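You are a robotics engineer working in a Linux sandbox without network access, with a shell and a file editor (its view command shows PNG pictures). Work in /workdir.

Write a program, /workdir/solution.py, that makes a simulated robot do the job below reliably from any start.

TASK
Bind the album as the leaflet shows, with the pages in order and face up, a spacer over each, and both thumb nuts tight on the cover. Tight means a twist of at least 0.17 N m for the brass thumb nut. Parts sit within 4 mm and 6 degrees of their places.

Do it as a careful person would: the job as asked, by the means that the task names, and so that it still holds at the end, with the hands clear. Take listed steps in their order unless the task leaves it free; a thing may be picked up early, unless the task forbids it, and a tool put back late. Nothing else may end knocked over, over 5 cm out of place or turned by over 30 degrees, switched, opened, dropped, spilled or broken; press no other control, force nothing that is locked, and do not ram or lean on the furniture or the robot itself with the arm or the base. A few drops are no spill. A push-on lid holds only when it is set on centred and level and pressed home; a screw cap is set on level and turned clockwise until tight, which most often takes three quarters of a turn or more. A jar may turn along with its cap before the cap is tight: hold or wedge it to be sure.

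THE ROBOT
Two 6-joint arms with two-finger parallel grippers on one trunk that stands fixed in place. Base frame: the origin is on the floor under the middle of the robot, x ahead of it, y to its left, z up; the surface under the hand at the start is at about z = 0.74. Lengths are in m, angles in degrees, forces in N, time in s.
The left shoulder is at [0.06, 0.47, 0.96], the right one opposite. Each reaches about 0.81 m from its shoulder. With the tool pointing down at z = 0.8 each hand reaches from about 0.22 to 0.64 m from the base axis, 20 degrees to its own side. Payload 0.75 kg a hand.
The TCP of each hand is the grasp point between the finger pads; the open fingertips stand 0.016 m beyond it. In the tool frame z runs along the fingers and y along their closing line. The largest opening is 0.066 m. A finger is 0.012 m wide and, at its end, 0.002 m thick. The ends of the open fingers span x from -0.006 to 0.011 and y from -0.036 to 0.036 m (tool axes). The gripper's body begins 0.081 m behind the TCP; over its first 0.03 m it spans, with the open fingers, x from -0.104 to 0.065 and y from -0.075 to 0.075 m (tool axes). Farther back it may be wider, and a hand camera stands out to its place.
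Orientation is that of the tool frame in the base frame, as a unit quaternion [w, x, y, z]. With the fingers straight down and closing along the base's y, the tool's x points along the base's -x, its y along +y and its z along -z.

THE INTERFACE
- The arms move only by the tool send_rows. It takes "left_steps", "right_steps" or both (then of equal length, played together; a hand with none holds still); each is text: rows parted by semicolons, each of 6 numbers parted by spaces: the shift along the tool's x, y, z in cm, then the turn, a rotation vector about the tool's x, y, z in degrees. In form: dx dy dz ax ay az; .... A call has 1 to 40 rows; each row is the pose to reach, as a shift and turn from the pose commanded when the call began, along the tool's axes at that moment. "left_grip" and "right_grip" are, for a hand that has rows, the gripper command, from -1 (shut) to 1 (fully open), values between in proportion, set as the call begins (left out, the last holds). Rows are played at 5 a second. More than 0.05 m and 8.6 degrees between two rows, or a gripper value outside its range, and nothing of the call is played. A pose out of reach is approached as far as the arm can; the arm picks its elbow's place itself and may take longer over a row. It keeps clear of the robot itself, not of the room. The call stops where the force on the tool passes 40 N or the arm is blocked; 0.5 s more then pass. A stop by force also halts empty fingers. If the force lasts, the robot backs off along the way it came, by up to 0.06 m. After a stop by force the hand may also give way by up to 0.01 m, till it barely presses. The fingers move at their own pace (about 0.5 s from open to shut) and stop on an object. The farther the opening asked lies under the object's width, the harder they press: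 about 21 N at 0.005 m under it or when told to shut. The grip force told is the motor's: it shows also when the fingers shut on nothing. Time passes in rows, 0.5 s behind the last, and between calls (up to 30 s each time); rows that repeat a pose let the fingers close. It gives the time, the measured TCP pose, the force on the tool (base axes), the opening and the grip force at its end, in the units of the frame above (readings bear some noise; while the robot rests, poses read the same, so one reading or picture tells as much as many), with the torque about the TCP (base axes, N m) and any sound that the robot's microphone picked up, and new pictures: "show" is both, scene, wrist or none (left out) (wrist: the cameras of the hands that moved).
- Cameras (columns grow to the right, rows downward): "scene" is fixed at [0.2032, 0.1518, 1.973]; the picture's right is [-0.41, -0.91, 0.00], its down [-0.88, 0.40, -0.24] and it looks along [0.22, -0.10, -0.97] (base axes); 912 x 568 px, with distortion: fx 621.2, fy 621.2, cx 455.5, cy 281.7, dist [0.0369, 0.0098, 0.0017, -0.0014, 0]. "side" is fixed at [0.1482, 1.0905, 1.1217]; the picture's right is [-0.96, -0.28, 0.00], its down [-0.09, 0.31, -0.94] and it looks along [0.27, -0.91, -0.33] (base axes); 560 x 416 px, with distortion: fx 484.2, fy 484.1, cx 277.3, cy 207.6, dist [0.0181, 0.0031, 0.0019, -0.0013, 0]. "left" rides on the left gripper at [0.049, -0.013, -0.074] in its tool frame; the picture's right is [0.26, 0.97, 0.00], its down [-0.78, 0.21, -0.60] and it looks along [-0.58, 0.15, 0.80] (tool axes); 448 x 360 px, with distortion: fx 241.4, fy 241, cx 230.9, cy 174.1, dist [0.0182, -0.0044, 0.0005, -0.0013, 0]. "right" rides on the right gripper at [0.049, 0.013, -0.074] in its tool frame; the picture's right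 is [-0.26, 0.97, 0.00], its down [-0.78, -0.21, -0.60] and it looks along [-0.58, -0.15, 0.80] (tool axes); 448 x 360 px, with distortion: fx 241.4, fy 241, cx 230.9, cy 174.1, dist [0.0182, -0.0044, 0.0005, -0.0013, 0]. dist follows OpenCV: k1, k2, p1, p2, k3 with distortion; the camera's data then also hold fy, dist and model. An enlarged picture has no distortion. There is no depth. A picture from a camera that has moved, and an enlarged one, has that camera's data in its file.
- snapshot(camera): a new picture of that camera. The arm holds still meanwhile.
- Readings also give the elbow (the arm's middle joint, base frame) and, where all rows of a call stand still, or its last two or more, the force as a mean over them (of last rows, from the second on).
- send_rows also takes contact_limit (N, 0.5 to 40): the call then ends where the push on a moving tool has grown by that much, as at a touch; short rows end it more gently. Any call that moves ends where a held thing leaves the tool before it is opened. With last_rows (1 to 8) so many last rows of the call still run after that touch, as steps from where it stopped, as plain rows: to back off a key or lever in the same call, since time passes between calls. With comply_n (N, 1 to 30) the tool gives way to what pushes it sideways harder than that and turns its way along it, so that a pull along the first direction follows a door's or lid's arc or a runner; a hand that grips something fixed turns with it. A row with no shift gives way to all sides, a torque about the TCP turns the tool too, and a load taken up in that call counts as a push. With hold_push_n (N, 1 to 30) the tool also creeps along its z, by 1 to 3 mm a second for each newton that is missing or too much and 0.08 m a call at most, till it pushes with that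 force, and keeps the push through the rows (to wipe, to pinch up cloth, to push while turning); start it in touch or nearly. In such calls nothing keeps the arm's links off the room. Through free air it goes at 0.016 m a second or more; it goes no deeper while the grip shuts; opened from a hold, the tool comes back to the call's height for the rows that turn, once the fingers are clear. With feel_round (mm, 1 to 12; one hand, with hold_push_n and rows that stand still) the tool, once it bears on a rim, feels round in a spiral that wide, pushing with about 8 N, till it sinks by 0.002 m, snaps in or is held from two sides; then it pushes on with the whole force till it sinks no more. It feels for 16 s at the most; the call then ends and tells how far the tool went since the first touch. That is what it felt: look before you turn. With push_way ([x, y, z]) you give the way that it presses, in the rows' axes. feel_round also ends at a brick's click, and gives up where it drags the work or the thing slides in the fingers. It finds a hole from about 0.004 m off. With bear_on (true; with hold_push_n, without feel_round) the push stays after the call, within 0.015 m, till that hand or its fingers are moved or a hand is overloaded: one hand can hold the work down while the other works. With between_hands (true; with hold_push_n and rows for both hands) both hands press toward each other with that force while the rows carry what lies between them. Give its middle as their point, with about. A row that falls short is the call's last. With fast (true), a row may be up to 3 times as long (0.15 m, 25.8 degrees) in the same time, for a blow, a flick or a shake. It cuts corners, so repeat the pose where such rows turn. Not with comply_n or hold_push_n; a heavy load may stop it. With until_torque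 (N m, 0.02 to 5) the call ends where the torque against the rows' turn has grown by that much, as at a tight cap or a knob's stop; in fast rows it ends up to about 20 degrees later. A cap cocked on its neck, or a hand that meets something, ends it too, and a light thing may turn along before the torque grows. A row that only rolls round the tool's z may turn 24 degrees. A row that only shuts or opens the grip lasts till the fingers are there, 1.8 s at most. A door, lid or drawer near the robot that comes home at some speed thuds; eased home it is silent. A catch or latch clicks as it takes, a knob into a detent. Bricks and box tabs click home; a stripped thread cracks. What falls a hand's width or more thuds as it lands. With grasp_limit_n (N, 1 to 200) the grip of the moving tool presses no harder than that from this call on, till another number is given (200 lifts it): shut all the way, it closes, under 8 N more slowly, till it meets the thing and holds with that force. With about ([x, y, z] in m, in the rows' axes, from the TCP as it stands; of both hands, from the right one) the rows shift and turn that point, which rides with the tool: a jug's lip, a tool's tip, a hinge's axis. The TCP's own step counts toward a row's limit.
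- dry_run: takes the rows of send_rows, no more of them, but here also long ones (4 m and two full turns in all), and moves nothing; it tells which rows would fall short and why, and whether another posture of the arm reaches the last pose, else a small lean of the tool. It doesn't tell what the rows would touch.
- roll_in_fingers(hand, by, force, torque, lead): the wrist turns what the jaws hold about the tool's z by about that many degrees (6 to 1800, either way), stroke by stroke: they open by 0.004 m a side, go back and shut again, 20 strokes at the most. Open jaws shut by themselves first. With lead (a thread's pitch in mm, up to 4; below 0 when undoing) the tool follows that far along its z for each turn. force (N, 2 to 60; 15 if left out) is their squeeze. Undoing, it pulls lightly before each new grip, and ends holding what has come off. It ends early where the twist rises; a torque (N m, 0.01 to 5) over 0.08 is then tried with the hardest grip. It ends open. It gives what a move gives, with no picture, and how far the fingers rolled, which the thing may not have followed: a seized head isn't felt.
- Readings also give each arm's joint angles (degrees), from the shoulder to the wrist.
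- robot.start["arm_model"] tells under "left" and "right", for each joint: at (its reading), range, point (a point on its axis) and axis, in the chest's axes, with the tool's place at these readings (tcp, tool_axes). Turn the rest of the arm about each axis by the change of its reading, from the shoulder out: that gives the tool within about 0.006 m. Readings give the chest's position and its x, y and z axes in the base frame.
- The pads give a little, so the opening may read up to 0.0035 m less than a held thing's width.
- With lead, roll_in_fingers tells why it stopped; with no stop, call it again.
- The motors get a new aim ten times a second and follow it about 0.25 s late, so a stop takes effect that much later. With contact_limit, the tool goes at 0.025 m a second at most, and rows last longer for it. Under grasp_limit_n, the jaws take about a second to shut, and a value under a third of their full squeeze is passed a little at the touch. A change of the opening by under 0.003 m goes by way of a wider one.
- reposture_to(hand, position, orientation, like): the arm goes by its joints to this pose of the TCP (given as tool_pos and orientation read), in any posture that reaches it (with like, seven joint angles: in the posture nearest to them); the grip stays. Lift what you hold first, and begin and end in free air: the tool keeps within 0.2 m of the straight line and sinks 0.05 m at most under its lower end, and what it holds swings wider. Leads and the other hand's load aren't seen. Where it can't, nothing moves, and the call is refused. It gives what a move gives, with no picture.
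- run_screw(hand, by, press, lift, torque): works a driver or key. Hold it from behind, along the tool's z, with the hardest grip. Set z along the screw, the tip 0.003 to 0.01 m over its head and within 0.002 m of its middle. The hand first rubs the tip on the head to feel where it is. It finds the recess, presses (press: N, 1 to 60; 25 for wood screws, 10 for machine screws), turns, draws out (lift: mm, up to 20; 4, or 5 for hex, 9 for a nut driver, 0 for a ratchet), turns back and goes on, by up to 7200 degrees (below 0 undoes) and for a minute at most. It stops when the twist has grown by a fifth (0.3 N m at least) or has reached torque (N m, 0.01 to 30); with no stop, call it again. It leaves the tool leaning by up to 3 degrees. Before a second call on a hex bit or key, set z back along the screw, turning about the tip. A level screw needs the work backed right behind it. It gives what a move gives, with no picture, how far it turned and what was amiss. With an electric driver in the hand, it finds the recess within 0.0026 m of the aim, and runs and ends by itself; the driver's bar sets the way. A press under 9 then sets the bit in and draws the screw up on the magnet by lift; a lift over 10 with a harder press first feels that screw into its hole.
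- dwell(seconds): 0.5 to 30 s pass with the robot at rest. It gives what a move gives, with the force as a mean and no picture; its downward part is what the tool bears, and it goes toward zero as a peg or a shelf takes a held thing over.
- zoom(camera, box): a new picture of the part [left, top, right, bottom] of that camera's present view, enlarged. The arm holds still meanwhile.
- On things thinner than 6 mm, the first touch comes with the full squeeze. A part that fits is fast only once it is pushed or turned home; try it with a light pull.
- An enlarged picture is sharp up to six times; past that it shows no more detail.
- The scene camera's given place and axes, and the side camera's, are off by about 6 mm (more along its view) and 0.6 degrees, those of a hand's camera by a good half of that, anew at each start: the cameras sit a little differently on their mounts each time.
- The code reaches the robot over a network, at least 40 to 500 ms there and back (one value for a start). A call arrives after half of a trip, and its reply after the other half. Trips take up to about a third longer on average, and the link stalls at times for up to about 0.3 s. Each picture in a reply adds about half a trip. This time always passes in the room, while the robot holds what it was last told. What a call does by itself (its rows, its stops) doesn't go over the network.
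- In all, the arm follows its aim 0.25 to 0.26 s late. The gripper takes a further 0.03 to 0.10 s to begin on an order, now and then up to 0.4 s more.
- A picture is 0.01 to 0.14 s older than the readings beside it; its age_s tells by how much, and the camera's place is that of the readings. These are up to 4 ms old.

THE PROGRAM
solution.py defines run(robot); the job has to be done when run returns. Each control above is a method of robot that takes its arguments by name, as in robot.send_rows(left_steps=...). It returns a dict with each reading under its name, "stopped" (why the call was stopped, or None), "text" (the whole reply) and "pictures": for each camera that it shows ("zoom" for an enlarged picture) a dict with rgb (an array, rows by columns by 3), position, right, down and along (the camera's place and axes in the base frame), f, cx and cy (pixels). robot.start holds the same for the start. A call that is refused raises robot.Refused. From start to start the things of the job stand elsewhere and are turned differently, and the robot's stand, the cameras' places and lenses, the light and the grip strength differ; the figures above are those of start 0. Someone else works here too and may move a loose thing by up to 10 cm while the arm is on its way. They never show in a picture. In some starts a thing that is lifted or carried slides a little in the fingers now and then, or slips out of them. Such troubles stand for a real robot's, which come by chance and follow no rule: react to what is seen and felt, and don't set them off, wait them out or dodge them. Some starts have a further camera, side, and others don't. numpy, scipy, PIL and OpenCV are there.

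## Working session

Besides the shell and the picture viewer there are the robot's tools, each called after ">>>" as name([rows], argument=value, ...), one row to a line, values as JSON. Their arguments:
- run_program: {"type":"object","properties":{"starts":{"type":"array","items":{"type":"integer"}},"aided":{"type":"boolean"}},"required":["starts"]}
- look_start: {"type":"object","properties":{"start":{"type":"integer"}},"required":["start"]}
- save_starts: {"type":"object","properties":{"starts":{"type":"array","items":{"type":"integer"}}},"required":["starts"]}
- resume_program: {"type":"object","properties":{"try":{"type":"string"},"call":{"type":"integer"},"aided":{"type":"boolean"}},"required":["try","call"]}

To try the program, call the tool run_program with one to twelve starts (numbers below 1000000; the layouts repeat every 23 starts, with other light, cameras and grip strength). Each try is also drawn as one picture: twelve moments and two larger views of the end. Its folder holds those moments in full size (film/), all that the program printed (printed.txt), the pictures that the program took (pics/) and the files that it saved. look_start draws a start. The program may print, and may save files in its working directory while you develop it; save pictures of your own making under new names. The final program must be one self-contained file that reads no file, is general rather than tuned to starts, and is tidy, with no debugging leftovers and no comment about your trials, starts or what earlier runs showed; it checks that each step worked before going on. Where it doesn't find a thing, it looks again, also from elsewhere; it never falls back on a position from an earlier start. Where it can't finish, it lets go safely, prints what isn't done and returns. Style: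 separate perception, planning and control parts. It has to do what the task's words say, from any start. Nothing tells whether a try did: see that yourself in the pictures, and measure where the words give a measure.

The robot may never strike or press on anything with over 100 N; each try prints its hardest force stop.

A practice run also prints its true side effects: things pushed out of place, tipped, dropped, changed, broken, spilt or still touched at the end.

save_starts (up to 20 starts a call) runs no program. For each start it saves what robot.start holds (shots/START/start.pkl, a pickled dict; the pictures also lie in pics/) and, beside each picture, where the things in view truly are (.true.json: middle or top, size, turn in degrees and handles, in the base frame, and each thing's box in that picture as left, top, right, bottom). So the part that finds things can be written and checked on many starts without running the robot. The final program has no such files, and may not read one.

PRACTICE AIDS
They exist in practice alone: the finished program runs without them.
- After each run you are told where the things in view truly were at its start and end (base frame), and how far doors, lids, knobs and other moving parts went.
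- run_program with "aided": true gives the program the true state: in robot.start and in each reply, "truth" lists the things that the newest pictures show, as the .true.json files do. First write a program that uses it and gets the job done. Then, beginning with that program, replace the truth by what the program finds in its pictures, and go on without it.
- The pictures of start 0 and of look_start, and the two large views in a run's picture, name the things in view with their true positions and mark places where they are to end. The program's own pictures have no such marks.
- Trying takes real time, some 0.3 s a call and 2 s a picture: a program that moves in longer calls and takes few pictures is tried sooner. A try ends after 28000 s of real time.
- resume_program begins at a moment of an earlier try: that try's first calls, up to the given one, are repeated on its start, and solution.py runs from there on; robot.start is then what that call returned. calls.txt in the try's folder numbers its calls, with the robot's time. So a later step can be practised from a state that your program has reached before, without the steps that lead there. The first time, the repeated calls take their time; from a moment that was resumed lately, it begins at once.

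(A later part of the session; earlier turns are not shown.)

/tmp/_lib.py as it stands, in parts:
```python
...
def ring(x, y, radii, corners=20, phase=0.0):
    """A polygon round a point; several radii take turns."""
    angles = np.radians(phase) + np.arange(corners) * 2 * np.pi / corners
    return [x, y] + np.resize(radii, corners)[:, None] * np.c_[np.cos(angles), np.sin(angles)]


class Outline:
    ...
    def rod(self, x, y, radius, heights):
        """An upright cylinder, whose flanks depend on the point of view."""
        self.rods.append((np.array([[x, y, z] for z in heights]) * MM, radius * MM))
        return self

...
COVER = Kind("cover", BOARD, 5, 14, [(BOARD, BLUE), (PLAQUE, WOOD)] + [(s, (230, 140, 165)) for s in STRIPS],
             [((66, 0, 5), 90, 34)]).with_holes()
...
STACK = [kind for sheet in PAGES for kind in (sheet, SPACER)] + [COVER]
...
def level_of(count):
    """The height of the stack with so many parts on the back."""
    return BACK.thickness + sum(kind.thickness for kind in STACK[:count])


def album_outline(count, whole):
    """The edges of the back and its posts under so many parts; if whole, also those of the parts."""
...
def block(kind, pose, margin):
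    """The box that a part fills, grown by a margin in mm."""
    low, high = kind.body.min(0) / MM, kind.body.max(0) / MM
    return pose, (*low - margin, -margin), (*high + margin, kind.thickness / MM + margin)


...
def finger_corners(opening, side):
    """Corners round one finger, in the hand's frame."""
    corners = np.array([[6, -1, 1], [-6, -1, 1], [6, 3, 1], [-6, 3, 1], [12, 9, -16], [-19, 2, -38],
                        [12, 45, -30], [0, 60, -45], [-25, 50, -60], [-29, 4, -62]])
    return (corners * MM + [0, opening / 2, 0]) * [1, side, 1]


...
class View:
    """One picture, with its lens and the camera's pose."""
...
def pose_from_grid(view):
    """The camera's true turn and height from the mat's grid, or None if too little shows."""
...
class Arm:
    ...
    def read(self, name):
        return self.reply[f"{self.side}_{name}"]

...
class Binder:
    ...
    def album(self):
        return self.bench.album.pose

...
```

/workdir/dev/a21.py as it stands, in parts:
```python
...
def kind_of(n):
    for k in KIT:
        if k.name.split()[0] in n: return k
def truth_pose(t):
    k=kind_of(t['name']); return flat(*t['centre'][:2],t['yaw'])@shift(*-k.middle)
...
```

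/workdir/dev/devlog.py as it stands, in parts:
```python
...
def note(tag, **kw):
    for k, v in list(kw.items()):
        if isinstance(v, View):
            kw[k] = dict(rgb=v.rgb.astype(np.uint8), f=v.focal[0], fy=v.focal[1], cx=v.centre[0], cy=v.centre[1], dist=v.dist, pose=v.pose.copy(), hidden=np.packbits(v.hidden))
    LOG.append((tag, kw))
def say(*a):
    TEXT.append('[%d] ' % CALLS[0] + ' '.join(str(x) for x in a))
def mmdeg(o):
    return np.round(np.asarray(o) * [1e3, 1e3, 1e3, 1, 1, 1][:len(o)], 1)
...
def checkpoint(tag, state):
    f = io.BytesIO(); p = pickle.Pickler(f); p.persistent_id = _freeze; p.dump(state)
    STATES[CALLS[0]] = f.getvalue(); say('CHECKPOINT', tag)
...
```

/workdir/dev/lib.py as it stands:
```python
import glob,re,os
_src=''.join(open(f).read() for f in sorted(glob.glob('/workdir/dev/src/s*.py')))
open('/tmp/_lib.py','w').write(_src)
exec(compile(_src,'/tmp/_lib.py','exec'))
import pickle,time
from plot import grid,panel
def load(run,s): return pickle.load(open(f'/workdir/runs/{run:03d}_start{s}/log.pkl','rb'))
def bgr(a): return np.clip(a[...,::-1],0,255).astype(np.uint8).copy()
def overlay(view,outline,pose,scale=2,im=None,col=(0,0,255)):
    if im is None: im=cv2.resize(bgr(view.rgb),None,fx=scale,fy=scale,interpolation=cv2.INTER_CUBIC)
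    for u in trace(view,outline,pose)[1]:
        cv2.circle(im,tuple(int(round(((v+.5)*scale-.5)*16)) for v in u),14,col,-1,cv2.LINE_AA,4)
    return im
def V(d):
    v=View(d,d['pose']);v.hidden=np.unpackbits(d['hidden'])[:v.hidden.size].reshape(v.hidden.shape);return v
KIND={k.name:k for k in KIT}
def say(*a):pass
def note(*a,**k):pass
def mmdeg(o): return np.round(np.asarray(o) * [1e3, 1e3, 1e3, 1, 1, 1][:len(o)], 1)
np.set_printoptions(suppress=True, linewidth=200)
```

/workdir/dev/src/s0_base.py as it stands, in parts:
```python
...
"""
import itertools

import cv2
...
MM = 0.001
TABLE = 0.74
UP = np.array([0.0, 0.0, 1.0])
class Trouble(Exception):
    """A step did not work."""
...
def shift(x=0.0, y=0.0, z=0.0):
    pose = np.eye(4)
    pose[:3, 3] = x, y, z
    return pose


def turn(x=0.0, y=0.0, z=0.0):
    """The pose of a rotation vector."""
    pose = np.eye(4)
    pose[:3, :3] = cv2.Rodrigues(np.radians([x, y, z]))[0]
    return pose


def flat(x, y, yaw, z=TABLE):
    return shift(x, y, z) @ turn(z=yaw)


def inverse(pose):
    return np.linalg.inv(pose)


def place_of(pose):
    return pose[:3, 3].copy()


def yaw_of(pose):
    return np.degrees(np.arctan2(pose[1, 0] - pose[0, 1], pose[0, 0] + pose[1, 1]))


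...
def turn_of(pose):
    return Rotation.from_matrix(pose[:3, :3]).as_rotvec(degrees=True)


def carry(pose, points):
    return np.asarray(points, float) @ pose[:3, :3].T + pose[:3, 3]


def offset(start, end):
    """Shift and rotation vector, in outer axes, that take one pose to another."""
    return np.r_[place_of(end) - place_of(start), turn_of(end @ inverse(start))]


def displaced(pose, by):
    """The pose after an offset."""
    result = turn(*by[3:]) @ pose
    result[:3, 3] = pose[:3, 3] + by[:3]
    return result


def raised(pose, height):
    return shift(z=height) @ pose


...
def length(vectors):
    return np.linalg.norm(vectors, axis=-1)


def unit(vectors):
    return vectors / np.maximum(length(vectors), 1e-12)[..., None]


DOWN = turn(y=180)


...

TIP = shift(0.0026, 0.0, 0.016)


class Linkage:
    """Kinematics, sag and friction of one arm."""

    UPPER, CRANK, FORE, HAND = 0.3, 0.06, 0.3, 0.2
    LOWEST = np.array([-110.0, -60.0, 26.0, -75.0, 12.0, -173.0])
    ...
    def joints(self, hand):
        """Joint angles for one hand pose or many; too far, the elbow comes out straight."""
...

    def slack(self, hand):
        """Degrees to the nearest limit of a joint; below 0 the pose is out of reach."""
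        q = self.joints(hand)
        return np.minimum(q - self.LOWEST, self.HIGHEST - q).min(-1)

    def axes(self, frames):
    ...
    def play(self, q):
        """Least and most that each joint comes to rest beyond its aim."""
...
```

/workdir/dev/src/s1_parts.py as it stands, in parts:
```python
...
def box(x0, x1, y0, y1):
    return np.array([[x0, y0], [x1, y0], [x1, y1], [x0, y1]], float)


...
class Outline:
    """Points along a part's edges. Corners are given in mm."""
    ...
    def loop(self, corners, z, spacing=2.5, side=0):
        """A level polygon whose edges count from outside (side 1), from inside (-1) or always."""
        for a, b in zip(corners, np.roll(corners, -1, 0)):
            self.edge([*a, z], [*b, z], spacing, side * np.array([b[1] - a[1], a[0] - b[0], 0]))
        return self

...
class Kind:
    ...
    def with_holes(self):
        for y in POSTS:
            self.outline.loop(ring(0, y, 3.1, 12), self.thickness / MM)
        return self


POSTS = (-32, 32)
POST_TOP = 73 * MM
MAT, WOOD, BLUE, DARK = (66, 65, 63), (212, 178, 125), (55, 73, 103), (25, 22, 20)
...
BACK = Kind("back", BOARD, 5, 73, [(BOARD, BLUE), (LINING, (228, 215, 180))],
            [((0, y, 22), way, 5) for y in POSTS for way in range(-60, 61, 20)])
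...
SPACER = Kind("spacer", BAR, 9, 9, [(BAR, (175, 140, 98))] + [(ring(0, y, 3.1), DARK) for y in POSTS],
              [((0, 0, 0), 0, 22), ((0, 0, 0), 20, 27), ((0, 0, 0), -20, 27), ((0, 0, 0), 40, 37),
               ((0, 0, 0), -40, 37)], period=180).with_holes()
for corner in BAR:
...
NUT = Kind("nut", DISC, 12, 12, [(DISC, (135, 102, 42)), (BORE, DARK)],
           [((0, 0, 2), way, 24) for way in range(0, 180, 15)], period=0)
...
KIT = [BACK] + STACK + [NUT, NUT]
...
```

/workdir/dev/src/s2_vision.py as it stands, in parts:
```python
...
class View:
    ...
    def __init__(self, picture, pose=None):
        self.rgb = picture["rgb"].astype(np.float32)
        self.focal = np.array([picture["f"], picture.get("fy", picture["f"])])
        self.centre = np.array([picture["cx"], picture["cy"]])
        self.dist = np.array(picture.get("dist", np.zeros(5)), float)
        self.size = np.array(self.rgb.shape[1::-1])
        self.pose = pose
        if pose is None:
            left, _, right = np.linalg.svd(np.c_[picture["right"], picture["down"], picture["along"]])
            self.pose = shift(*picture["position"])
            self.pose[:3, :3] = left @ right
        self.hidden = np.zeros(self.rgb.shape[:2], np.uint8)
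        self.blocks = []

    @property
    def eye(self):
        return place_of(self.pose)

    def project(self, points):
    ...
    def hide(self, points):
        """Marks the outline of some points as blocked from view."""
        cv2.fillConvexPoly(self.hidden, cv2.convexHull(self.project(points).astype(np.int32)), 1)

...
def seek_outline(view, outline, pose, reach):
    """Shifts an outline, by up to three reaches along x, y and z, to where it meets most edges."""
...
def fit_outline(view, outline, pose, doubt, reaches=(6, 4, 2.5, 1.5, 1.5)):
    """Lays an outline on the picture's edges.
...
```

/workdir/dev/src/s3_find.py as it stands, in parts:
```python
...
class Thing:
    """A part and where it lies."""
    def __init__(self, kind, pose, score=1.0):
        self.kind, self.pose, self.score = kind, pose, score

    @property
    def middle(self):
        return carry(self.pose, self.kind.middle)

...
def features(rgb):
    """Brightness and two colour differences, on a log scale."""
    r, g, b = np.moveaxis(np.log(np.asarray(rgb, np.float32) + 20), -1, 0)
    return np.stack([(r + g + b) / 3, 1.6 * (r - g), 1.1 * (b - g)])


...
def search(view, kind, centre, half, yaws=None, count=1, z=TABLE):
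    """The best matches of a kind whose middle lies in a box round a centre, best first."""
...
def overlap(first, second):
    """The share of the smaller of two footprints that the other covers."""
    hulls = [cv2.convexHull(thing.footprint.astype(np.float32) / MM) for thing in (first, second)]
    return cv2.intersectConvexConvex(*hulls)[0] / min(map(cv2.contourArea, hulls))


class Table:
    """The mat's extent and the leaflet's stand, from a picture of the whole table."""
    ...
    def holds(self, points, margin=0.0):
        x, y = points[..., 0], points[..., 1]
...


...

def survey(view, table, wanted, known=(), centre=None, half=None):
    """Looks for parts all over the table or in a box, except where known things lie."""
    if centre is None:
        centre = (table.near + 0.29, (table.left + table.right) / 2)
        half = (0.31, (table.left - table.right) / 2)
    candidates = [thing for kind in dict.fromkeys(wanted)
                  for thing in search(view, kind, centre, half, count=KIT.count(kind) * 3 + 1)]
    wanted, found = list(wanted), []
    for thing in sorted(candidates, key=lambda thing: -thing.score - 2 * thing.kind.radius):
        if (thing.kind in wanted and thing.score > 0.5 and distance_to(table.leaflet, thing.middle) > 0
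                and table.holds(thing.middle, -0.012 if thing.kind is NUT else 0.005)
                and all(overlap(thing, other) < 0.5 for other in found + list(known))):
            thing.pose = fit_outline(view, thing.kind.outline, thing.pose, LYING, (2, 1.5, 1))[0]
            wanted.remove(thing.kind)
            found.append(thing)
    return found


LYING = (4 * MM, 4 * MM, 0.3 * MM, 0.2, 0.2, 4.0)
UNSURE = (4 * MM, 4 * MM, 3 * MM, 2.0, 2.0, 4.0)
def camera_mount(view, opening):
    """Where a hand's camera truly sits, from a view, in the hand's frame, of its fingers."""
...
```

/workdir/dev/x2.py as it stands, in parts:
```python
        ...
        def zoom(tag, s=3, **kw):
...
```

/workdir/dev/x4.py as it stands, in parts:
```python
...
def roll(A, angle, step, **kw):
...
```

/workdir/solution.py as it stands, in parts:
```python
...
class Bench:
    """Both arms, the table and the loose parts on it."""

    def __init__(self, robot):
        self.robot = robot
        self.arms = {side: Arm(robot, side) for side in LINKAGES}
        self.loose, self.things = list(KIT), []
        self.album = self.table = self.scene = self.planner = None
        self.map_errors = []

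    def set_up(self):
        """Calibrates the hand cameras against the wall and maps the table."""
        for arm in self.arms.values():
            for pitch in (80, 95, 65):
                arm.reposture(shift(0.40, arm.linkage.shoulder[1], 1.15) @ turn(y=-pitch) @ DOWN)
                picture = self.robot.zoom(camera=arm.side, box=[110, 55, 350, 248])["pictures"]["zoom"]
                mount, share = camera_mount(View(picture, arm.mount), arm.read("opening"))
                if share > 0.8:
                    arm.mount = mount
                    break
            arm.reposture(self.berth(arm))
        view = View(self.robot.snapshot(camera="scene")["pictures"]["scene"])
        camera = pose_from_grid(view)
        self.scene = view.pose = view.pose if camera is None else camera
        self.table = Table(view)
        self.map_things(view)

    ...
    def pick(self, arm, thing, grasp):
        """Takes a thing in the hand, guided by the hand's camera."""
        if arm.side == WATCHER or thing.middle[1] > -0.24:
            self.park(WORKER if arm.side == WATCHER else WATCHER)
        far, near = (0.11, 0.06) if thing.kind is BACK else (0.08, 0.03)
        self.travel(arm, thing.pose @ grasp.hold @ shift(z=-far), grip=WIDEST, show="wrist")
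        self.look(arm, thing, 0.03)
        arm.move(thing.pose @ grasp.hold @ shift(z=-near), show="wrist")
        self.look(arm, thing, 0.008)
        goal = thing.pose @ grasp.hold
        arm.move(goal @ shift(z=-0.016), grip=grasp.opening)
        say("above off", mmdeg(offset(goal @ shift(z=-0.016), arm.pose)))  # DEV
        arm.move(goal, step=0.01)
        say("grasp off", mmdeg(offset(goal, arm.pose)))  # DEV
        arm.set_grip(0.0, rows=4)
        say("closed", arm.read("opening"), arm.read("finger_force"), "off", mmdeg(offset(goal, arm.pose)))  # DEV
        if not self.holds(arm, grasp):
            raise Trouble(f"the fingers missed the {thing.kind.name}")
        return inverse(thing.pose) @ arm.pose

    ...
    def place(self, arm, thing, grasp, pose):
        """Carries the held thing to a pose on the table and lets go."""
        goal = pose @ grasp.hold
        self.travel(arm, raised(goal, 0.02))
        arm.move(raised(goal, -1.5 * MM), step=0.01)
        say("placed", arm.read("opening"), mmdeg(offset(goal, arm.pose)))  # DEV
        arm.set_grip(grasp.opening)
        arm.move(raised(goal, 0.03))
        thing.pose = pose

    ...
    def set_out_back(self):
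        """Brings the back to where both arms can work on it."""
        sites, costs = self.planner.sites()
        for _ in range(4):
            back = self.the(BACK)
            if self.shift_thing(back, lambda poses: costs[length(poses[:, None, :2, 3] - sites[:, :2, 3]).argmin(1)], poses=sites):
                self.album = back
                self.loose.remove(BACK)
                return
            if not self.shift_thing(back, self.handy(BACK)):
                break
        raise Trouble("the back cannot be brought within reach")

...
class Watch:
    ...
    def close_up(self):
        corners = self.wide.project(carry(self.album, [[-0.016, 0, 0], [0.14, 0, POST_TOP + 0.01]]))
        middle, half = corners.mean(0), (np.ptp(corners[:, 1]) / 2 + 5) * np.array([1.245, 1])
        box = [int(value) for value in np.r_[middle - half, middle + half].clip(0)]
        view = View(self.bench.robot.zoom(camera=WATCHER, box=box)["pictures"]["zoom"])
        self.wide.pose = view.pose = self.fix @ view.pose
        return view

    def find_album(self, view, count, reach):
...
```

View /tmp/a.png

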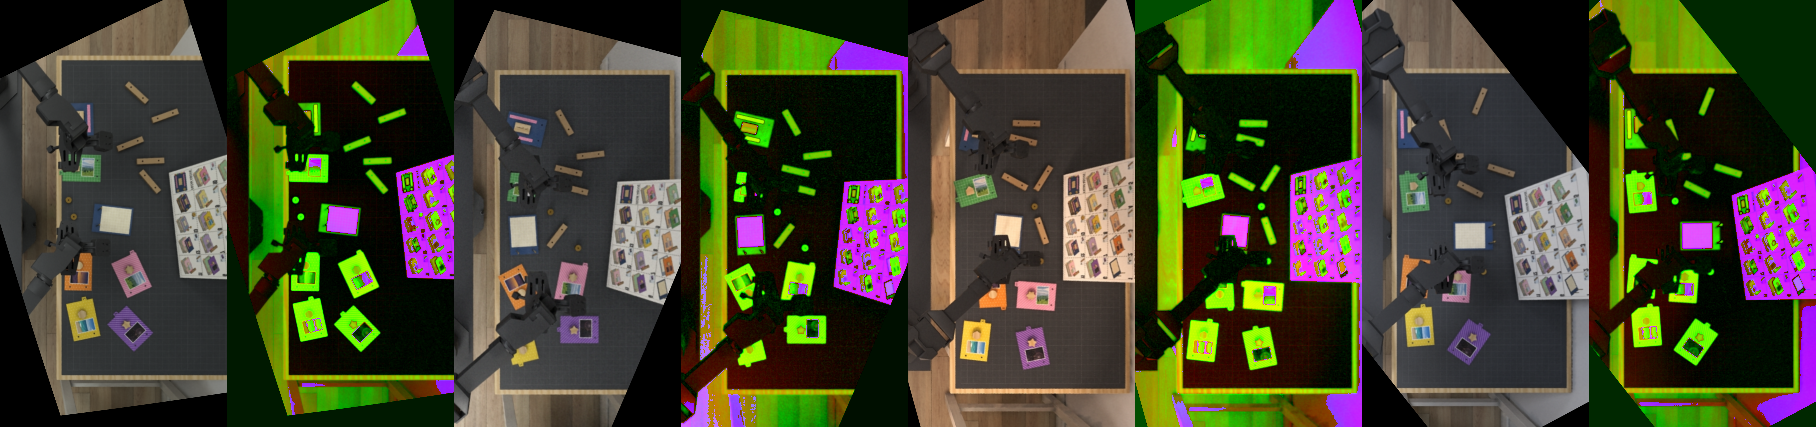

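```bash
cd /workdir/dev; mkdir -p old; cp -r src old/src_a; cat > src/s4_plan.py <<'EOF'


# =============================================================================
# Planning: grasps and reach
# =============================================================================

WORKER, WATCHER = "right", "left"
LINKAGES = {side: Linkage(side) for side in (WORKER, WATCHER)}
WIDEST = 66 * MM
OVER_TABLE, OVER_POSTS = 0.04, 0.098
GRIPPER = np.array([[x, y, z] for x in (-0.107, 0.065) for y in (-0.075, 0.075) for z in (-0.097, -0.14)]
                   + [[0, y, 0] for y in (-0.04, 0.04)])
PLATFORM_FRONT, PLATFORM_TOP = 0.18, 0.832


class Grasp:
    """A way to hold a part: the hand's pose in the part's frame, before and after the fingers shut."""

    def __init__(self, kind, grip, flip, tilt):
        point, way, self.width = grip
        self.tilt = tilt
        self.opening = min(WIDEST, self.width + (30 if kind is BACK else 18) * MM)
        lift = (0.7 + 5 * abs(np.sin(np.radians(tilt)))) * MM
        centring = shift(x=TIP[0, 3] if kind is NUT else 0)
        self.reach, self.hold = (shift(*point + lift * UP) @ turn(z=angle - 90 + flip) @ turn(y=tilt) @ DOWN @ centring
                                 for angle in (way, 0 if kind is SPACER else way))
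        self.rough = kind is SPACER and (way != 0 or point.any())
        self.cost = (tilt / 20) ** 2 + abs(tilt) / 20
        if kind is SPACER:
            self.cost += abs(way) / 10 + (way / 25) ** 2 + 1.5 * point.any()
        elif kind is not NUT:
            self.cost += 0.5 * abs(np.sin(np.radians(way)))


@functools.cache
def grasps_of(kind):
    return [Grasp(kind, grip, flip, tilt) for grip in kind.grips for flip in (0, 180)
            for tilt in (0, -10, 10, -18, 18, -26, 26, -33, 33, -40)]


def strain(side, hands):
    """How awkward it is to work at hand poses; infinite where they are out of reach."""
    linkage = LINKAGES[side]
    q = linkage.joints(hands)
    slack = np.minimum(linkage.slack(q), linkage.slack(linkage.joints(raised(hands, OVER_POSTS))) + 4) - 6
    cost = (2 / (1 + np.maximum(slack, 0) / 4) + (np.maximum(46 - q[..., 2], 0) / 6) ** 2
            + abs(q[..., 3]) / 60 + abs(q[..., 5]) / 200)
    return np.where(slack > 0, cost, np.inf)


def binding_grasps(kind, album):
    """The grasps with which the worker can bring a part to its place, and their costs, best first."""
    steepest = {BACK: 40, NUT: 0}.get(kind, 10)
    grasps = [grasp for grasp in grasps_of(kind) if abs(grasp.tilt) <= steepest and not grasp.rough]
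    costs = strain(WORKER, raised(album, 0.01) @ np.array([grasp.hold for grasp in grasps]))
    ways = [(cost + 2 * grasp.cost, grasp) for cost, grasp in zip(costs, grasps) if cost < np.inf]
    return sorted(ways, key=lambda way: way[0])


def berth(side):
    """Where a hand waits, out of the scene camera's and the other arm's way."""
    outward = -LINKAGES[side].mirror
    return shift(0.12, 0.78 * outward, 0.97) @ turn(z=80 * outward) @ DOWN


def watch_pose(album):
    """Where the watching hand holds its camera to see the posts from the spine's side, and the cost."""
    linkage = LINKAGES[WATCHER]
    sight = shift(0, 0, POST_TOP - 0.012)
    camera = turn(y=90 + 35) @ shift(z=-0.28) @ turn(y=17) @ turn(z=14.85) @ shift(-0.0464, 0.013, 0.0896)
    offsets = np.array([0, -10, 10, -20, 20, -30, 30])
    hands = np.array([album @ sight @ turn(z=angle) @ camera for angle in offsets])
    slack = linkage.slack(linkage.joints(hands)) - 8
    cost = np.where(slack > 0, 2 / (1 + np.maximum(slack, 0) / 4), 100 - slack) + (offsets / 20) ** 2
    return hands[cost.argmin()], cost.min()


# =============================================================================
# Planning: room on the table
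# =============================================================================

Move = collections.namedtuple("Move", "thing side grasp pose")


def points_on(thing):
    """Points on the top of a thing, and along the posts of the back."""
    kind = thing.kind
    rim = Outline().loop(kind.body / MM, thing.top / MM, 6).rows[:, :3]
    ornament = kind.outline.rows[kind.outline.rows[:, 2] > kind.thickness + MM, :3]
    posts = [[0, y * MM, z] for y in POSTS for z in np.arange(0.02, POST_TOP + 0.005, 0.008) if kind is BACK]
    return carry(thing.pose, np.r_[rim, ornament, np.reshape(posts, (-1, 3))])


def touches(hand, opening, points, margin=5 * MM):
    """Whether the gripper comes near any of some points."""
    x, y, z = carry(inverse(hand), points).T
    depth = -z
    fingers = ((depth > -MM) & (depth < 0.1) & (abs(y) < opening / 2 + 3 * MM + np.minimum(0.6 * depth, 0.028) + margin)
               & (x > -6 * MM - 0.37 * np.minimum(depth, 0.062) - margin)
               & (x < 6 * MM + 0.22 * np.minimum(depth, 0.05) + margin))
    body = (depth > 0.088 - margin) & (x > -0.107 - margin) & (x < 0.065 + margin) & (abs(y) < 0.075 + margin)
    return (fingers | body).any()


def gaps_to(polygon, kind, poses):
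    """How far a part at each pose stays from a convex polygon."""
    def beyond(convex, points):
        normals, offsets = sides_of(convex)
        return ((points[..., :2] @ normals.T).min(1) - offsets).max(1)

    body = box(*np.c_[kind.body.min(0), kind.body.max(0)].ravel())
    ours = np.c_[body, np.zeros(4), np.ones(4)] @ poses.transpose(0, 2, 1)
    theirs = (polygon - poses[:, None, :2, 3]) @ poses[:, :2, :2]
    return np.maximum(beyond(polygon, ours), beyond(body, theirs))


def spread_out(values, slope):
    """The least sequence over the values that changes by no more than a slope, with a step to spare."""
    index = np.arange(len(values))
    apart = np.maximum(abs(index - index[:, None]) - 1, 0)
    return np.maximum((np.array(values) - slope * apart).max(1), 0)


class Planner:
    """Chooses what to move next, how and where, among the things on the table."""

    CLEARING, REGRASP, HANDOVER = 9.0, 12.0, 30.0

    def __init__(self, table):
        self.table = table
        self.things, self.album = [], None
        self.mishaps = collections.Counter()
        sites = np.array([flat(table.near + x, y, yaw) for x in np.arange(0.07, 0.24, 0.01)
                          for y in np.arange(-0.25, -0.139, 0.01) for yaw in (-90, -80, -70, -60)])
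        reach = length(sites[:, :2, 3] - LINKAGES[WORKER].shoulder[:2])
        costs = ((reach - 0.45) / 0.04) ** 2 + ((sites[:, 1, 3] + 0.21) / 0.04) ** 2 + [watch_pose(s)[1] for s in sites]
        fit = costs < costs.min() + 5
        self.sites, self.site_costs = sites[fit], costs[fit]

    @property
    def standing(self):
        """Everything on the table."""
        return self.things + ([self.album] if self.album else [])

    @property
    def site(self):
        return self.album.pose if self.album else self.sites[self.site_costs.argmin()]

    def leaflet_gap(self, points):
        """How far some points stay in front of the leaflet, which leans back."""
        return distance_to(self.table.leaflet, points - np.outer(points[:, 2] - TABLE, [0.45, 0, 0])).min()

    def in_the_way(self, hand, grasp, thing, clouds):
        """The things that the gripper meets at a pose, or None if it meets what cannot be moved."""
        corners = carry(hand, GRIPPER)
        other_post = [[0, -grasp.hold[1, 3], z] for z in np.arange(0.02, POST_TOP + 0.005, 0.008)]
        if (self.leaflet_gap(corners) < 8 * MM
                or ((corners[:, 0] < PLATFORM_FRONT) & (corners[:, 2] < PLATFORM_TOP)).any()
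                or thing.kind is BACK and touches(inverse(grasp.hold) @ grasp.hold @ grasp.hold, grasp.opening, other_post)):
            return None
        return [other for other, points in clouds.items() if other is not thing and touches(hand, grasp.opening, points)]

    def ways_to_pick(self, side, thing, ways, fixed):
        """Of some grasps with costs, those with which an arm can take a thing: (cost, grasp, things in the way)."""
        clouds = {other: points_on(other) for other in self.standing if length(other.middle - thing.middle) < 0.3}
        hands = thing.pose @ np.reshape([grasp.reach for _, grasp in ways], (-1, 4, 4))
        found = []
        for (cost, grasp), hand, effort in zip(ways, hands, strain(side, hands)):
            others = self.in_the_way(hand, grasp, thing, clouds) if effort < np.inf else None
            if others is not None and not any(other in fixed for other in others):
                found.append((cost + effort + 3 * self.mishaps[grasp] + self.CLEARING * len(others), grasp, others))
        return sorted(found, key=lambda way: way[0])

    def spots(self, kind):
        """Poses all over the near part of the table."""
        xs = self.table.near + np.arange(0.03, 0.42, 0.015)
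        ys = np.arange(self.table.right + 0.03, self.table.left - 0.03, 0.02)
        turns = np.array([turn(z=yaw) @ shift(*-kind.middle) for yaw in range(0, 360, 30 if kind is NUT else 15)])
        return (np.array([shift(x, y, TABLE) for x in xs for y in ys])[:, None] @ turns).reshape(-1, 4, 4)

    def outlook(self, kind, poses, soon):
        """How much work is left for a part that lies at each pose; unless wanted soon, it leaves the middle free."""
        middles = poses[:, :2, :3] @ kind.middle + poses[:, :2, 3]
        outward = middles - LINKAGES[WORKER].shoulder[:2]
        cost = self.HANDOVER + 20 * length(outward)
        near = length(outward) < 0.7
        stretched = poses[near]
        stretched[:, :2, 3] += 0.012 * unit(outward[near])
        plain = [(self.REGRASP + grasp.cost, grasp) for grasp in grasps_of(kind)
                 if grasp.tilt in (0, -18, 18) and not grasp.rough]
        for ways in (binding_grasps(kind, self.site), plain):
            for extra, grasp in ways[::len(ways) // 16 + 1]:
                cost[near] = np.minimum(cost[near], extra + strain(WORKER, stretched @ grasp.hold))
        return cost + (0 if soon else 5) * ((abs(middles[:, 1]) < 0.16) & (middles[:, 0] < 0.52))

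    def best_hop(self, thing, poses, costs, fixed, may_clear):
        """The cheapest pick and place to one of some poses, and the things to clear away first."""
        kind = thing.kind
        room = (30 if kind is NUT else 20) * MM
        corners = np.c_[kind.body, 0 * kind.body[:, 0], 1 + 0 * kind.body[:, 0]] @ poses.transpose(0, 2, 1)
        free = self.table.holds(corners, 0.025 if kind in (NUT, SPACER) else 0.004).all(1)
        for polygon in [self.table.leaflet] + [other.footprint for other in fixed]:
            free &= gaps_to(polygon, kind, poses) > room + 15 * MM
        poses, costs = poses[free], costs[free]
        others = [other for other in self.things if other is not thing and other not in fixed]
        gaps = np.reshape([gaps_to(other.footprint, kind, poses) - room - (10 * MM if other.kind is NUT else 0)
                           for other in others], (len(others), len(poses))).T
        costs = (costs + length(poses[:, :2, 3] - thing.pose[:2, 3])
                 + np.where(gaps < 0, self.CLEARING if may_clear else np.inf, np.exp(-abs(gaps) / 0.015)).sum(1))
        options = []
        for side, linkage in LINKAGES.items():
            reach = length(poses[:, :2, :3] @ kind.middle + poses[:, :2, 3] - linkage.shoulder[:2])
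            rough_costs = costs + 60 * np.maximum(reach - 0.56, 0)
            spots = np.argsort(rough_costs)[:2500]
            spots = spots[rough_costs[spots] < np.inf]
            ways = [(grasp.cost, grasp) for grasp in grasps_of(kind)]
            for cost, grasp, met in self.ways_to_pick(side, thing, ways, fixed if may_clear else self.standing)[:24]:
                totals = cost + costs[spots] + strain(side, poses[spots] @ grasp.hold)
                options += [(totals[i], side, grasp, spots[i], met) for i in np.argsort(totals)[:20] if totals[i] < np.inf]
        clouds = {other: points_on(other) for other in self.standing}
        for _, side, grasp, spot, met in sorted(options, key=lambda option: option[0]):
            cleared = met + [other for other, gap in zip(others, gaps[spot]) if gap < 0 and other not in met]
            met = self.in_the_way(poses[spot] @ grasp.hold, grasp, thing, clouds)
            if met is not None and all(other in cleared for other in met):
                return Move(thing, side, grasp, poses[spot]), cleared
        return None, []

    def first_move(self, thing, poses=None, costs=None, fixed=(), depth=0):
        """The first move on a thing's way to a better pose: its own, or that of a thing in the way."""
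        if poses is None:
            poses = self.spots(thing.kind)
            costs = self.outlook(thing.kind, poses, soon=depth == 0)
        fixed = list(fixed) + ([self.album] if self.album else [])
        for _ in range(4):
            move, others = self.best_hop(thing, poses, costs, fixed, may_clear=depth < 2)
            if not others:
                return move
            kept = fixed + [thing, Thing(thing.kind, move.pose)]
            moves = [self.first_move(other, fixed=kept, depth=depth + 1) for other in others]
            if all(moves):
                return moves[0]
            fixed += [other for other, move in zip(others, moves) if move is None]
        return None

    def next_move(self, kind):
        """The next move for a part of a kind. The last one has no pose, or for the back that of its site."""
        things = sorted((thing for thing in self.things if thing.kind is kind),
                        key=lambda thing: length(thing.middle - LINKAGES[WORKER].shoulder))
        if kind is BACK:
            moves = (self.first_move(thing, self.sites, self.site_costs) for thing in things)
        else:
            ways = [(cost, Move(thing, WORKER, grasp, None)) for thing in things for cost, grasp, _
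                    in self.ways_to_pick(WORKER, thing, binding_grasps(kind, self.site), self.standing)]
            moves = (move for _, move in sorted(ways, key=lambda way: way[0]))
        for move in itertools.chain(moves, map(self.first_move, things)):
            if move:
                return move
        raise Trouble(f"no {kind.name} can be reached")

    def is_site(self, move):
        return move.thing.kind is BACK and (self.sites == move.pose).all((1, 2)).any()

    def route(self, side, start, goal, load=None):
        """Hand poses from one pose to another: low over the table, clear of the posts and the leaflet.

        load holds the corners of a held part, in the hand's frame.
        """
        shape = GRIPPER if load is None else np.r_[GRIPPER, load]
        height = OVER_POSTS if load is None else OVER_TABLE + 0.1 * length(load).max()

        def lowest(pose):
            return carry(pose, shape)[:, 2].min() - TABLE

        def lift(pose):
            points = carry(pose, shape)
            low = points[points[:, 2] < TABLE + OVER_POSTS, :2]
            tall = [thing for thing in self.standing if thing.kind is BACK and not thing.held]
            near = len(low) and any(gaps_to(np.r_[low, low + MM], BACK, thing.pose[None]) < 0.04 for thing in tall)
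            return OVER_POSTS - lowest(pose) if near else 0.0

        poses = LINKAGES[side].swing(*(raised(pose, max(0.0, height - lowest(pose))) for pose in (start, goal)))
        pulls = spread_out([0.025 - self.leaflet_gap(carry(pose, shape)) for pose in poses], 0.02)
        drawn_back = [shift(x=-pull) @ pose for pull, pose in zip(pulls, poses)]
        lifts = spread_out([lift(pose) for pose in drawn_back], 0.025)
        return [raised(poses[0], lifts[0]), *map(raised, drawn_back, lifts), raised(poses[-1], lifts[-1]), goal]
EOF
python - <<'EOF'
import re
def sub(f,a,b,n=1):
    s=open(f).read();assert a in s,(f,a);open(f,'w').write(s.replace(a,b) if n==0 else s.replace(a,b,n))
sub('src/s4_plan.py','touches(inverse(grasp.hold) @ grasp.hold @ grasp.hold, grasp.opening, other_post)','touches(grasp.hold, grasp.opening, other_post)')
sub('src/s0_base.py','import itertools\n','import collections\nimport functools\nimport itertools\n')
sub('src/s0_base.py','''    def slack(self, hand):
        """Degrees to the nearest limit of a joint; below 0 the pose is out of reach."""
        q = self.joints(hand)
        return np.minimum(q - self.LOWEST, self.HIGHEST - q).min(-1)
''','''    def slack(self, q):
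        """Degrees to the nearest limit of a joint; below 0 the posture is out of reach."""
        return np.minimum(q - self.LOWEST, self.HIGHEST - q).min(-1)

    def swing(self, start, end, step=0.033):
        """Hand poses, ends included, that swing about the shoulder and keep the wrist within its range."""
        centre = self.shoulder * [1, 1, 0]
        ends = []
        for pose in (start, end):
            x, y, z = place_of(pose) - centre
            ends.append(np.r_[self.joints(pose), np.hypot(x, y), np.arctan2(y, x), z])
        rows = int(length(place_of(end) - place_of(start)) / step) + 1
        while True:
            poses = [start]
            for between in np.linspace(*ends, rows + 1)[1:-1]:
                pose = self.hand(between[:6])
                radius, bearing, z = between[6:]
                pose[:3, 3] = centre + [radius * np.cos(bearing), radius * np.sin(bearing), z]
                poses.append(pose)
            poses.append(end)
            changes = np.array([offset(a, b) for a, b in zip(poses, poses[1:])])
            excess = max(length(changes[:, :3]).max() / step, length(changes[:, 3:]).max() / 7.3)
            if excess <= 1:
                return poses
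            rows = int(rows * excess) + 1
''')
sub('src/s0_base.py','''DOWN = turn(y=180)
''','''def sides_of(points):
    """Outward normals and offsets of the sides of the convex hull round points in a plane."""
    hull = cv2.convexHull(points.astype(np.float32))[:, 0].astype(float)
    sides = unit(np.roll(hull, -1, 0) - hull)
    normals = np.c_[sides[:, 1], -sides[:, 0]]
    return normals, (hull * normals).sum(1)


def distance_to(polygon, points):
    """About how far points lie outside a convex polygon; below 0 inside."""
    normals, offsets = sides_of(polygon)
    return (points[..., :2] @ normals.T - offsets).max(-1)


DOWN = turn(y=180)
''')
s=open('src/s3_find.py').read()
s=re.sub(r'def distance_to\(polygon, points\):.*?\n\n\n','',s,1,re.S);open('src/s3_find.py','w').write(s)
sub('src/s3_find.py','''        self.kind, self.pose, self.score = kind, pose, score
''','''        self.kind, self.pose, self.score = kind, pose, score
        self.top = kind.thickness
        self.held = False
''')
sub('src/s1_parts.py','''              [((0, 0, 0), 0, 22), ((0, 0, 0), 20, 27), ((0, 0, 0), -20, 27), ((0, 0, 0), 40, 37),
               ((0, 0, 0), -40, 37)], period=180).with_holes()''','''              [((0, y, 0), way, (22 + 12 * abs(np.sin(np.radians(way)))) / np.cos(np.radians(way)))
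               for y in (0, -30, 30) for way in (0, -20, 20, -38, 38, -50, 50)], period=180).with_holes()''')
EOF
cat > simplan.py <<'EOF'
# planner only, on the true layouts
from lib import *
import lib,sys
from layouts import things as tr
from a21 import kind_of,truth_pose
def table_of(s):
    st=pickle.load(open(f'../shots/{s}/start.pkl','rb'))
    v=View(st['pictures']['scene']);v.pose=pose_from_grid(v)
    image, seen, corner = v.from_above((0.55, 0.0), (0.45, 0.85), 0.004, TABLE)
    xs, ys = (corner[i] + .004 * np.arange(seen.shape[1 - i]) for i in (0, 1))
    # paint the rim over the arms
    look=features(image);look-=np.median(look[:,abs(ys)<.6][:,:,(xs>.5)&(xs<.65)],axis=(1,2))[:,None,None]
    wood=((look[0]>.6)&(look[2]<-.15))[abs(ys)<.45].mean(0);near=xs[(wood>.5)&(xs<.36)].max(initial=.19)
    class W:
        def from_above(self,*a):
            im=image.copy();im[:,(xs<=near)&(xs>near-.02)]=WOOD;return im,seen,corner
    return Table(W())
def simulate(s,seed=None):
    tb=table_of(s);P=Planner(tb);rng=np.random.default_rng(seed)
    P.things=[Thing(kind_of(t['name']),truth_pose(t)) for t in tr(s) if 'leaf' not in t['name']]
    if seed is not None:
        for t in P.things:
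            for _ in range(50 if rng.random()<.4 else 0):
                a=rng.uniform(0,7);d=rng.uniform(.03,.1);m=t.middle
                p=shift(m[0]+d*np.cos(a),m[1]+d*np.sin(a),TABLE)@turn(z=yaw_of(t.pose)+rng.uniform(-25,25))@shift(*-t.kind.middle);n=Thing(t.kind,p)
                if tb.holds(n.footprint).all() and min(gaps_to(o,t.kind,p[None])[0] for o in [tb.leaflet]+[o.footprint for o in P.things if o is not t])>.01 and min(length(n.middle[:2]-l.shoulder[:2]) for l in LINKAGES.values())<.66: t.pose=p;break
    out=[];t0=time.time();hops=0
    try:
        for k in KIT:
            if not any(t.kind is k for t in P.things): out.append('(no %s)'%k.name);continue
            for i in range(12):
                m=P.next_move(k);g=m.grasp
                if m.pose is None: P.things.remove(m.thing);out.append(f'+{g.tilt or ""}');break
                site=P.is_site(m);hops+=1
                P.route(m.side,m.thing.pose@g.hold,m.pose@g.hold,carry(inverse(g.hold),np.c_[k.body,0*k.body[:,0]]))
                m.thing.pose=shift(*rng.normal(0,.004,2))@m.pose;out.append(f'{m.thing.kind.name[:3]}:{m.side[0]}{g.tilt or ""}'+('!%d'%(g.width/MM) if g.rough else ''))
                if site: P.album=m.thing;P.things.remove(m.thing);out.append('|');break
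            else: raise Trouble('loop')
    except Trouble as e: out.append('TROUBLE '+str(e))
    print(s,np.round([tb.near,tb.leaflet[:,0].min()],2),None if P.album is None else (*np.round(P.album.pose[:2,3],2).tolist(),round(yaw_of(P.album.pose))),'%ds'%(time.time()-t0),hops,' '.join(out),flush=True)
    return P
if __name__=='__main__':
    a=[x for x in sys.argv[1:] if not x.startswith('s')];seed=[int(x[1:]) for x in sys.argv[1:] if x.startswith('s')]
    for s in (map(int,a) if a else range(23)): simulate(s,seed[0]*100+s if seed else None)
EOF
export OMP_NUM_THREADS=1; (timeout 560 python simplan.py $(seq 0 2 22) > /tmp/p0.txt 2>&1 & timeout 560 python simplan.py $(seq 1 2 22) > /tmp/p1.txt 2>&1; wait); cat /tmp/p0.txt /tmp/p1.txt | sort -n
```

```text
                                       ^^^^^
                                       ^^^^^
            raise Trouble(f"the {kind.name} cannot be brought within reach")
            raise Trouble(f"the {kind.name} cannot be brought within reach")
    ...<174 lines>...
    ...<174 lines>...
    class Bench:
    class Bench:
    def travel(self, arm, goal, height=CARRY, **options):
    def travel(self, arm, goal, height=CARRY, **options):
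    exec(compile(_src,'/tmp/_lib.py','exec'))
    exec(compile(_src,'/tmp/_lib.py','exec'))
    from lib import *
    from lib import *
    ~~~~^^^^^^^^^^^^^^^^^^^^^^^^^^^^^^^^^^^^^
    ~~~~^^^^^^^^^^^^^^^^^^^^^^^^^^^^^^^^^^^^^
  File "/tmp/_lib.py", line 1253, in <module>
  File "/tmp/_lib.py", line 1253, in <module>
  File "/tmp/_lib.py", line 1303, in Bench
  File "/tmp/_lib.py", line 1303, in Bench
  File "/workdir/dev/lib.py", line 4, in <module>
  File "/workdir/dev/lib.py", line 4, in <module>
  File "/workdir/dev/simplan.py", line 2, in <module>
  File "/workdir/dev/simplan.py", line 2, in <module>
NameError: name 'CARRY' is not defined
NameError: name 'CARRY' is not defined
Traceback (most recent call last):
Traceback (most recent call last):<stdin>:54: DeprecationWarning: 'count' is passed as positional argument
```

```bash
cd /workdir/dev; cat > src/s5_arm.py <<'EOF'


# =============================================================================
# Control: one arm
# =============================================================================

class Stopped(Trouble):
    """A call ended before its last row."""


class Arm:
    """Moves one hand to true poses, against sag, friction and reading errors."""

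    def __init__(self, robot, side):
        self.robot, self.side = robot, side
        self.linkage = LINKAGES[side]
        self.reply = robot.start
        self.command = self.reading
        self.error = np.zeros(6)
        self.errors = []
        self.trim = np.zeros(6)
        self.mount = (shift(*-place_of(TIP)) @ shift(0.049, 0.013 * self.linkage.mirror, -0.0736)
                      @ turn(z=90 + 14.85 * self.linkage.mirror) @ turn(x=-36.65))

    def read(self, name):
        return self.reply[f"{self.side}_{name}"]

    @property
    def reading(self):
        w, x, y, z = self.read("orientation")
        pose = shift(*self.read("tool_pos"))
        pose[:3, :3] = Rotation.from_quat([x, y, z, w]).as_matrix()
        return pose @ TIP

    @property
    def q(self):
        return self.linkage.joints(self.reading)

    @property
    def pose(self):
        """Where the hand truly is, as far as known."""
        return displaced(self.reading, self.error)

    def joints_at(self, pose):
        """The joint readings at a true pose."""
        return self.linkage.joints(displaced(pose, -self.error))

    def expect_error(self, pose):
        """The reading error to expect at a pose, from the nearest postures seen."""
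        if not self.errors:
            return np.zeros(6)
        postures, errors = map(np.array, zip(*self.errors))
        distance = length((postures - self.linkage.joints(pose)) * [1, 1, 1, 1, 1, 0.15])
        weight = np.linspace(1, 2, len(errors)) / (distance + 3) ** 4
        return weight @ errors / (weight.sum() + 1 / 60 ** 4)

    def send(self, commands, grip=None, **options):
        """Plays a list of commanded poses."""
        if "show" in options:
            commands = commands + commands[-1:]
        if grip is not None:
            options[f"{self.side}_grip"] = float(np.clip(2 * grip / WIDEST - 1, -1, 1))
        for first in range(0, len(commands), 40):
            batch = commands[first:first + 40]
            steps = [TIP @ inverse(self.command) @ pose @ inverse(TIP) for pose in batch]
            rows = [np.r_[100 * place_of(step), turn_of(step)] for step in steps]
            text = "; ".join(" ".join(f"{value:.4f}" for value in row) for row in rows)
            self.reply = self.robot.send_rows(**{f"{self.side}_steps": text}, **options)
            self.command = batch[-1]
            if self.reply["stopped"]:
                say("stopped", self.side, self.reply["stopped"])  # DEV
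                self.command = self.aim_for(self.pose, self.q)
                raise Stopped(f"the {self.side} arm was {self.reply['stopped']}")
        if length(place_of(self.reading) - place_of(self.command)) > 0.035:
            say("short", self.side, self.reply["text"])  # DEV
            raise Trouble(f"the {self.side} arm fell short")

    def aim_for(self, pose, start):
        """The command that brings the joints from start to rest at a true pose."""
        q = self.joints_at(pose)
        least, most = self.linkage.play(q)
        way = np.clip((q - start) / 0.25, -1, 1)
        return self.linkage.hand(q - (least + most) / 2 + way * (most - least) / 2)

    @staticmethod
    def line(start, end, step):
        change = offset(start, end)
        rows = int(max(length(change[:3]) / step, length(change[3:]) / 8.3)) + 1
        return [displaced(start, change * (row + 1) / rows) for row in range(rows)]

    def move(self, *poses, step=0.03, far=False, **options):
        """Goes through true poses on straight lines; if far, the reading error changes on the way."""
        commands, q = [self.command], self.q
        for pose in poses:
            if far:
                self.error = self.expect_error(pose)
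            commands += self.line(commands[-1], self.aim_for(pose, q), step)
            q = self.joints_at(pose)
        self.send(commands[1:], **options)

    def aim_from_above(self, pose):
        """Joint angles at a true pose, the aims that bring them there while sinking, and a run-up to these."""
        q, below = self.joints_at(pose), self.joints_at(raised(pose, -0.01))
        least, most = self.linkage.play(q)
        way = np.where((below - q) * [0, 1, 1, 0, 1, 0] < 0, -1, 1)
        aim = q - np.where(way > 0, least, most) + self.trim
        return q, aim, aim - way * (most - least + 0.5)

    def settle(self, pose, learning=0.4, **options):
        """Sinks to a true pose, each joint always coming from the same side, and learns from the miss."""
        q, aim, run_up = self.aim_from_above(pose)
        command, run_up = self.linkage.hand(aim), raised(self.linkage.hand(run_up), 3 * MM)
        self.send(self.line(self.command, run_up, 0.02) + [run_up] + self.line(run_up, command, 0.005) + [command],
                  **options)
        self.trim = np.clip(self.trim + learning * np.clip(q - self.q, -1, 1), -2, 2)

    def line_up(self, pose, points, tolerance):
        """Settles until some points, given at the pose, lie well over their places."""
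        for attempt in range(12):
            self.settle(pose)
            miss = carry(self.pose @ inverse(pose), points) - points
            say("  settle", np.round(miss * 1e3, 2).tolist())  # DEV
            if length(miss * [1, 1, 0.3]).max() < tolerance * (1 + attempt / 12):
                break

    def sink(self, start, end, step=0.004):
        """Goes on from one true pose to a lower one, with the joints loaded as they are."""
        aim = self.linkage.joints(self.command) + self.aim_from_above(end)[1] - self.aim_from_above(start)[1]
        commands = self.line(self.command, self.linkage.hand(aim), step)
        self.send(commands + commands[-1:])

    def roll(self, end, step, wait=0, **options):
        """Turns the last joint alone to an angle; tells whether a rising torque ended that."""
        angle = end - self.q[5]
        angles = np.r_[np.zeros(wait), np.linspace(0, angle, int(abs(angle) / step) + 2)[1:]]
        try:
            self.send([rolled(self.command, part) for part in angles], **options)
        except Stopped as stop:
            if "torque" not in str(stop):
                raise
            return True
        return False

    def reposture(self, pose):
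        """Goes to a pose by the joints; this also tells the commanded pose anew."""
        tool = pose @ inverse(TIP)
        x, y, z, w = Rotation.from_matrix(tool[:3, :3]).as_quat()
        self.reply = self.robot.reposture_to(hand=self.side, position=place_of(tool).tolist(),
                                             orientation=[float(v) for v in (w, x, y, z)])
        self.command = pose
        self.error = self.expect_error(pose)

    def set_grip(self, opening, rows=3):
        self.send([self.command] * rows, grip=opening)

    def view(self, box=None):
        """The hand camera's newest view, or a part of it enlarged, with the fingers masked."""
        picture = self.robot.zoom(camera=self.side, box=box)["pictures"]["zoom"] if box else self.reply["pictures"][self.side]
        view = View(picture, self.pose @ self.mount)
        for side in (1, -1):
            view.hide(carry(self.pose, finger_corners(self.read("opening"), side)))
        return view

    def take_bearings(self):
        """Corrects the hand's turn and height by the mat's grid in the newest picture; gives the view."""
        view = self.view()
        camera = pose_from_grid(view)
        if camera is not None:
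            self.error = offset(self.reading, camera @ inverse(self.mount)) * [0, 0, 1, 1, 1, 1]
            self.errors.append((self.q, self.error))
            view.pose, view.levelled = self.pose @ self.mount, True
        return view
EOF
cat > src/s6_job.py <<'EOF'


# =============================================================================
# Control: handling parts on the table
# =============================================================================

class Bench:
    """Both arms, the table and the loose parts on it."""

    def __init__(self, robot):
        self.robot = robot
        self.arms = {side: Arm(robot, side) for side in LINKAGES}
        self.drifts = {side: [] for side in LINKAGES}
        self.loose, self.ghosts = list(KIT), []
        self.scene = self.planner = self.move = None
        self.mapped = False

    @property
    def album(self):
        return self.planner.album

    def set_up(self):
        """Calibrates the hand cameras against the wall and maps the table."""
        for arm in self.arms.values():
            for pitch in (80, 95, 65):
                arm.reposture(shift(0.40, arm.linkage.shoulder[1], 1.15) @ turn(y=-pitch) @ DOWN)
                picture = self.robot.zoom(camera=arm.side, box=[110, 55, 350, 248])["pictures"]["zoom"]
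                mount, share = camera_mount(View(picture, arm.mount), arm.read("opening"))
                say("mount", arm.side, "%.2f" % share, mmdeg(offset(arm.mount, mount)))  # DEV
                if share > 0.8:
                    arm.mount = mount
                    break
            arm.reposture(berth(arm.side))
        view = View(self.robot.snapshot(camera="scene")["pictures"]["scene"])
        camera = pose_from_grid(view)
        self.scene = view.pose = view.pose if camera is None else camera
        self.planner = Planner(Table(view))
        say("table", camera is not None, np.round([self.planner.table.near, self.planner.table.left, self.planner.table.right, self.planner.table.leaflet[:, 0].min()], 3))  # DEV
        self.map_things(view)

    def park(self, *sides):
        for side in sides or self.arms:
            if length(place_of(self.arms[side].pose) - place_of(berth(side))) > 0.06:
                self.travel(self.arms[side], berth(side), grip=WIDEST)

    def map_things(self, view=None):
        """Finds the loose parts with the scene camera; those that it misses stay on the map until a hand does too."""
        if view is None:
            self.park()
            view = View(self.robot.snapshot(camera="scene")["pictures"]["scene"], self.scene)
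        known = [self.album] if self.album else []
        things = survey(view, self.planner.table, self.loose, known, self.ghosts)
        for old in self.planner.things:
            if old.kind in self.missing(things) and all(overlap(old, new) < 0.2 for new in things):
                things.append(old)
        self.planner.things, self.mapped = things, True
        say("map", len(things), "of", len(self.loose), [(t.kind.name, round(t.score, 2)) for t in things if t.score < 0.62])  # DEV
        note("map", view=view, things=[(t.kind.name, t.pose, t.score) for t in things])  # DEV

    def missing(self, things):
        """The kinds of the loose parts that are not among some things."""
        return list((collections.Counter(self.loose) - collections.Counter(t.kind for t in things)).elements())

    def scan(self):
        """Looks for missing parts with the hand cameras, from places all over the table."""
        planner = self.planner
        for side, hand in scan_poses():
            if not self.missing(planner.things):
                break
            self.park(*(other for other in self.arms if other != side))
            self.travel(self.arms[side], hand, grip=WIDEST, show="wrist")
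            view = self.arms[side].take_bearings()
            centre = place_of(hand) + 0.12 * unit((place_of(hand) - view.eye) * [1, 1, 0])
            planner.things += survey(view, planner.table, self.missing(planner.things), planner.standing,
                                     region=(centre, (0.24, 0.24)))
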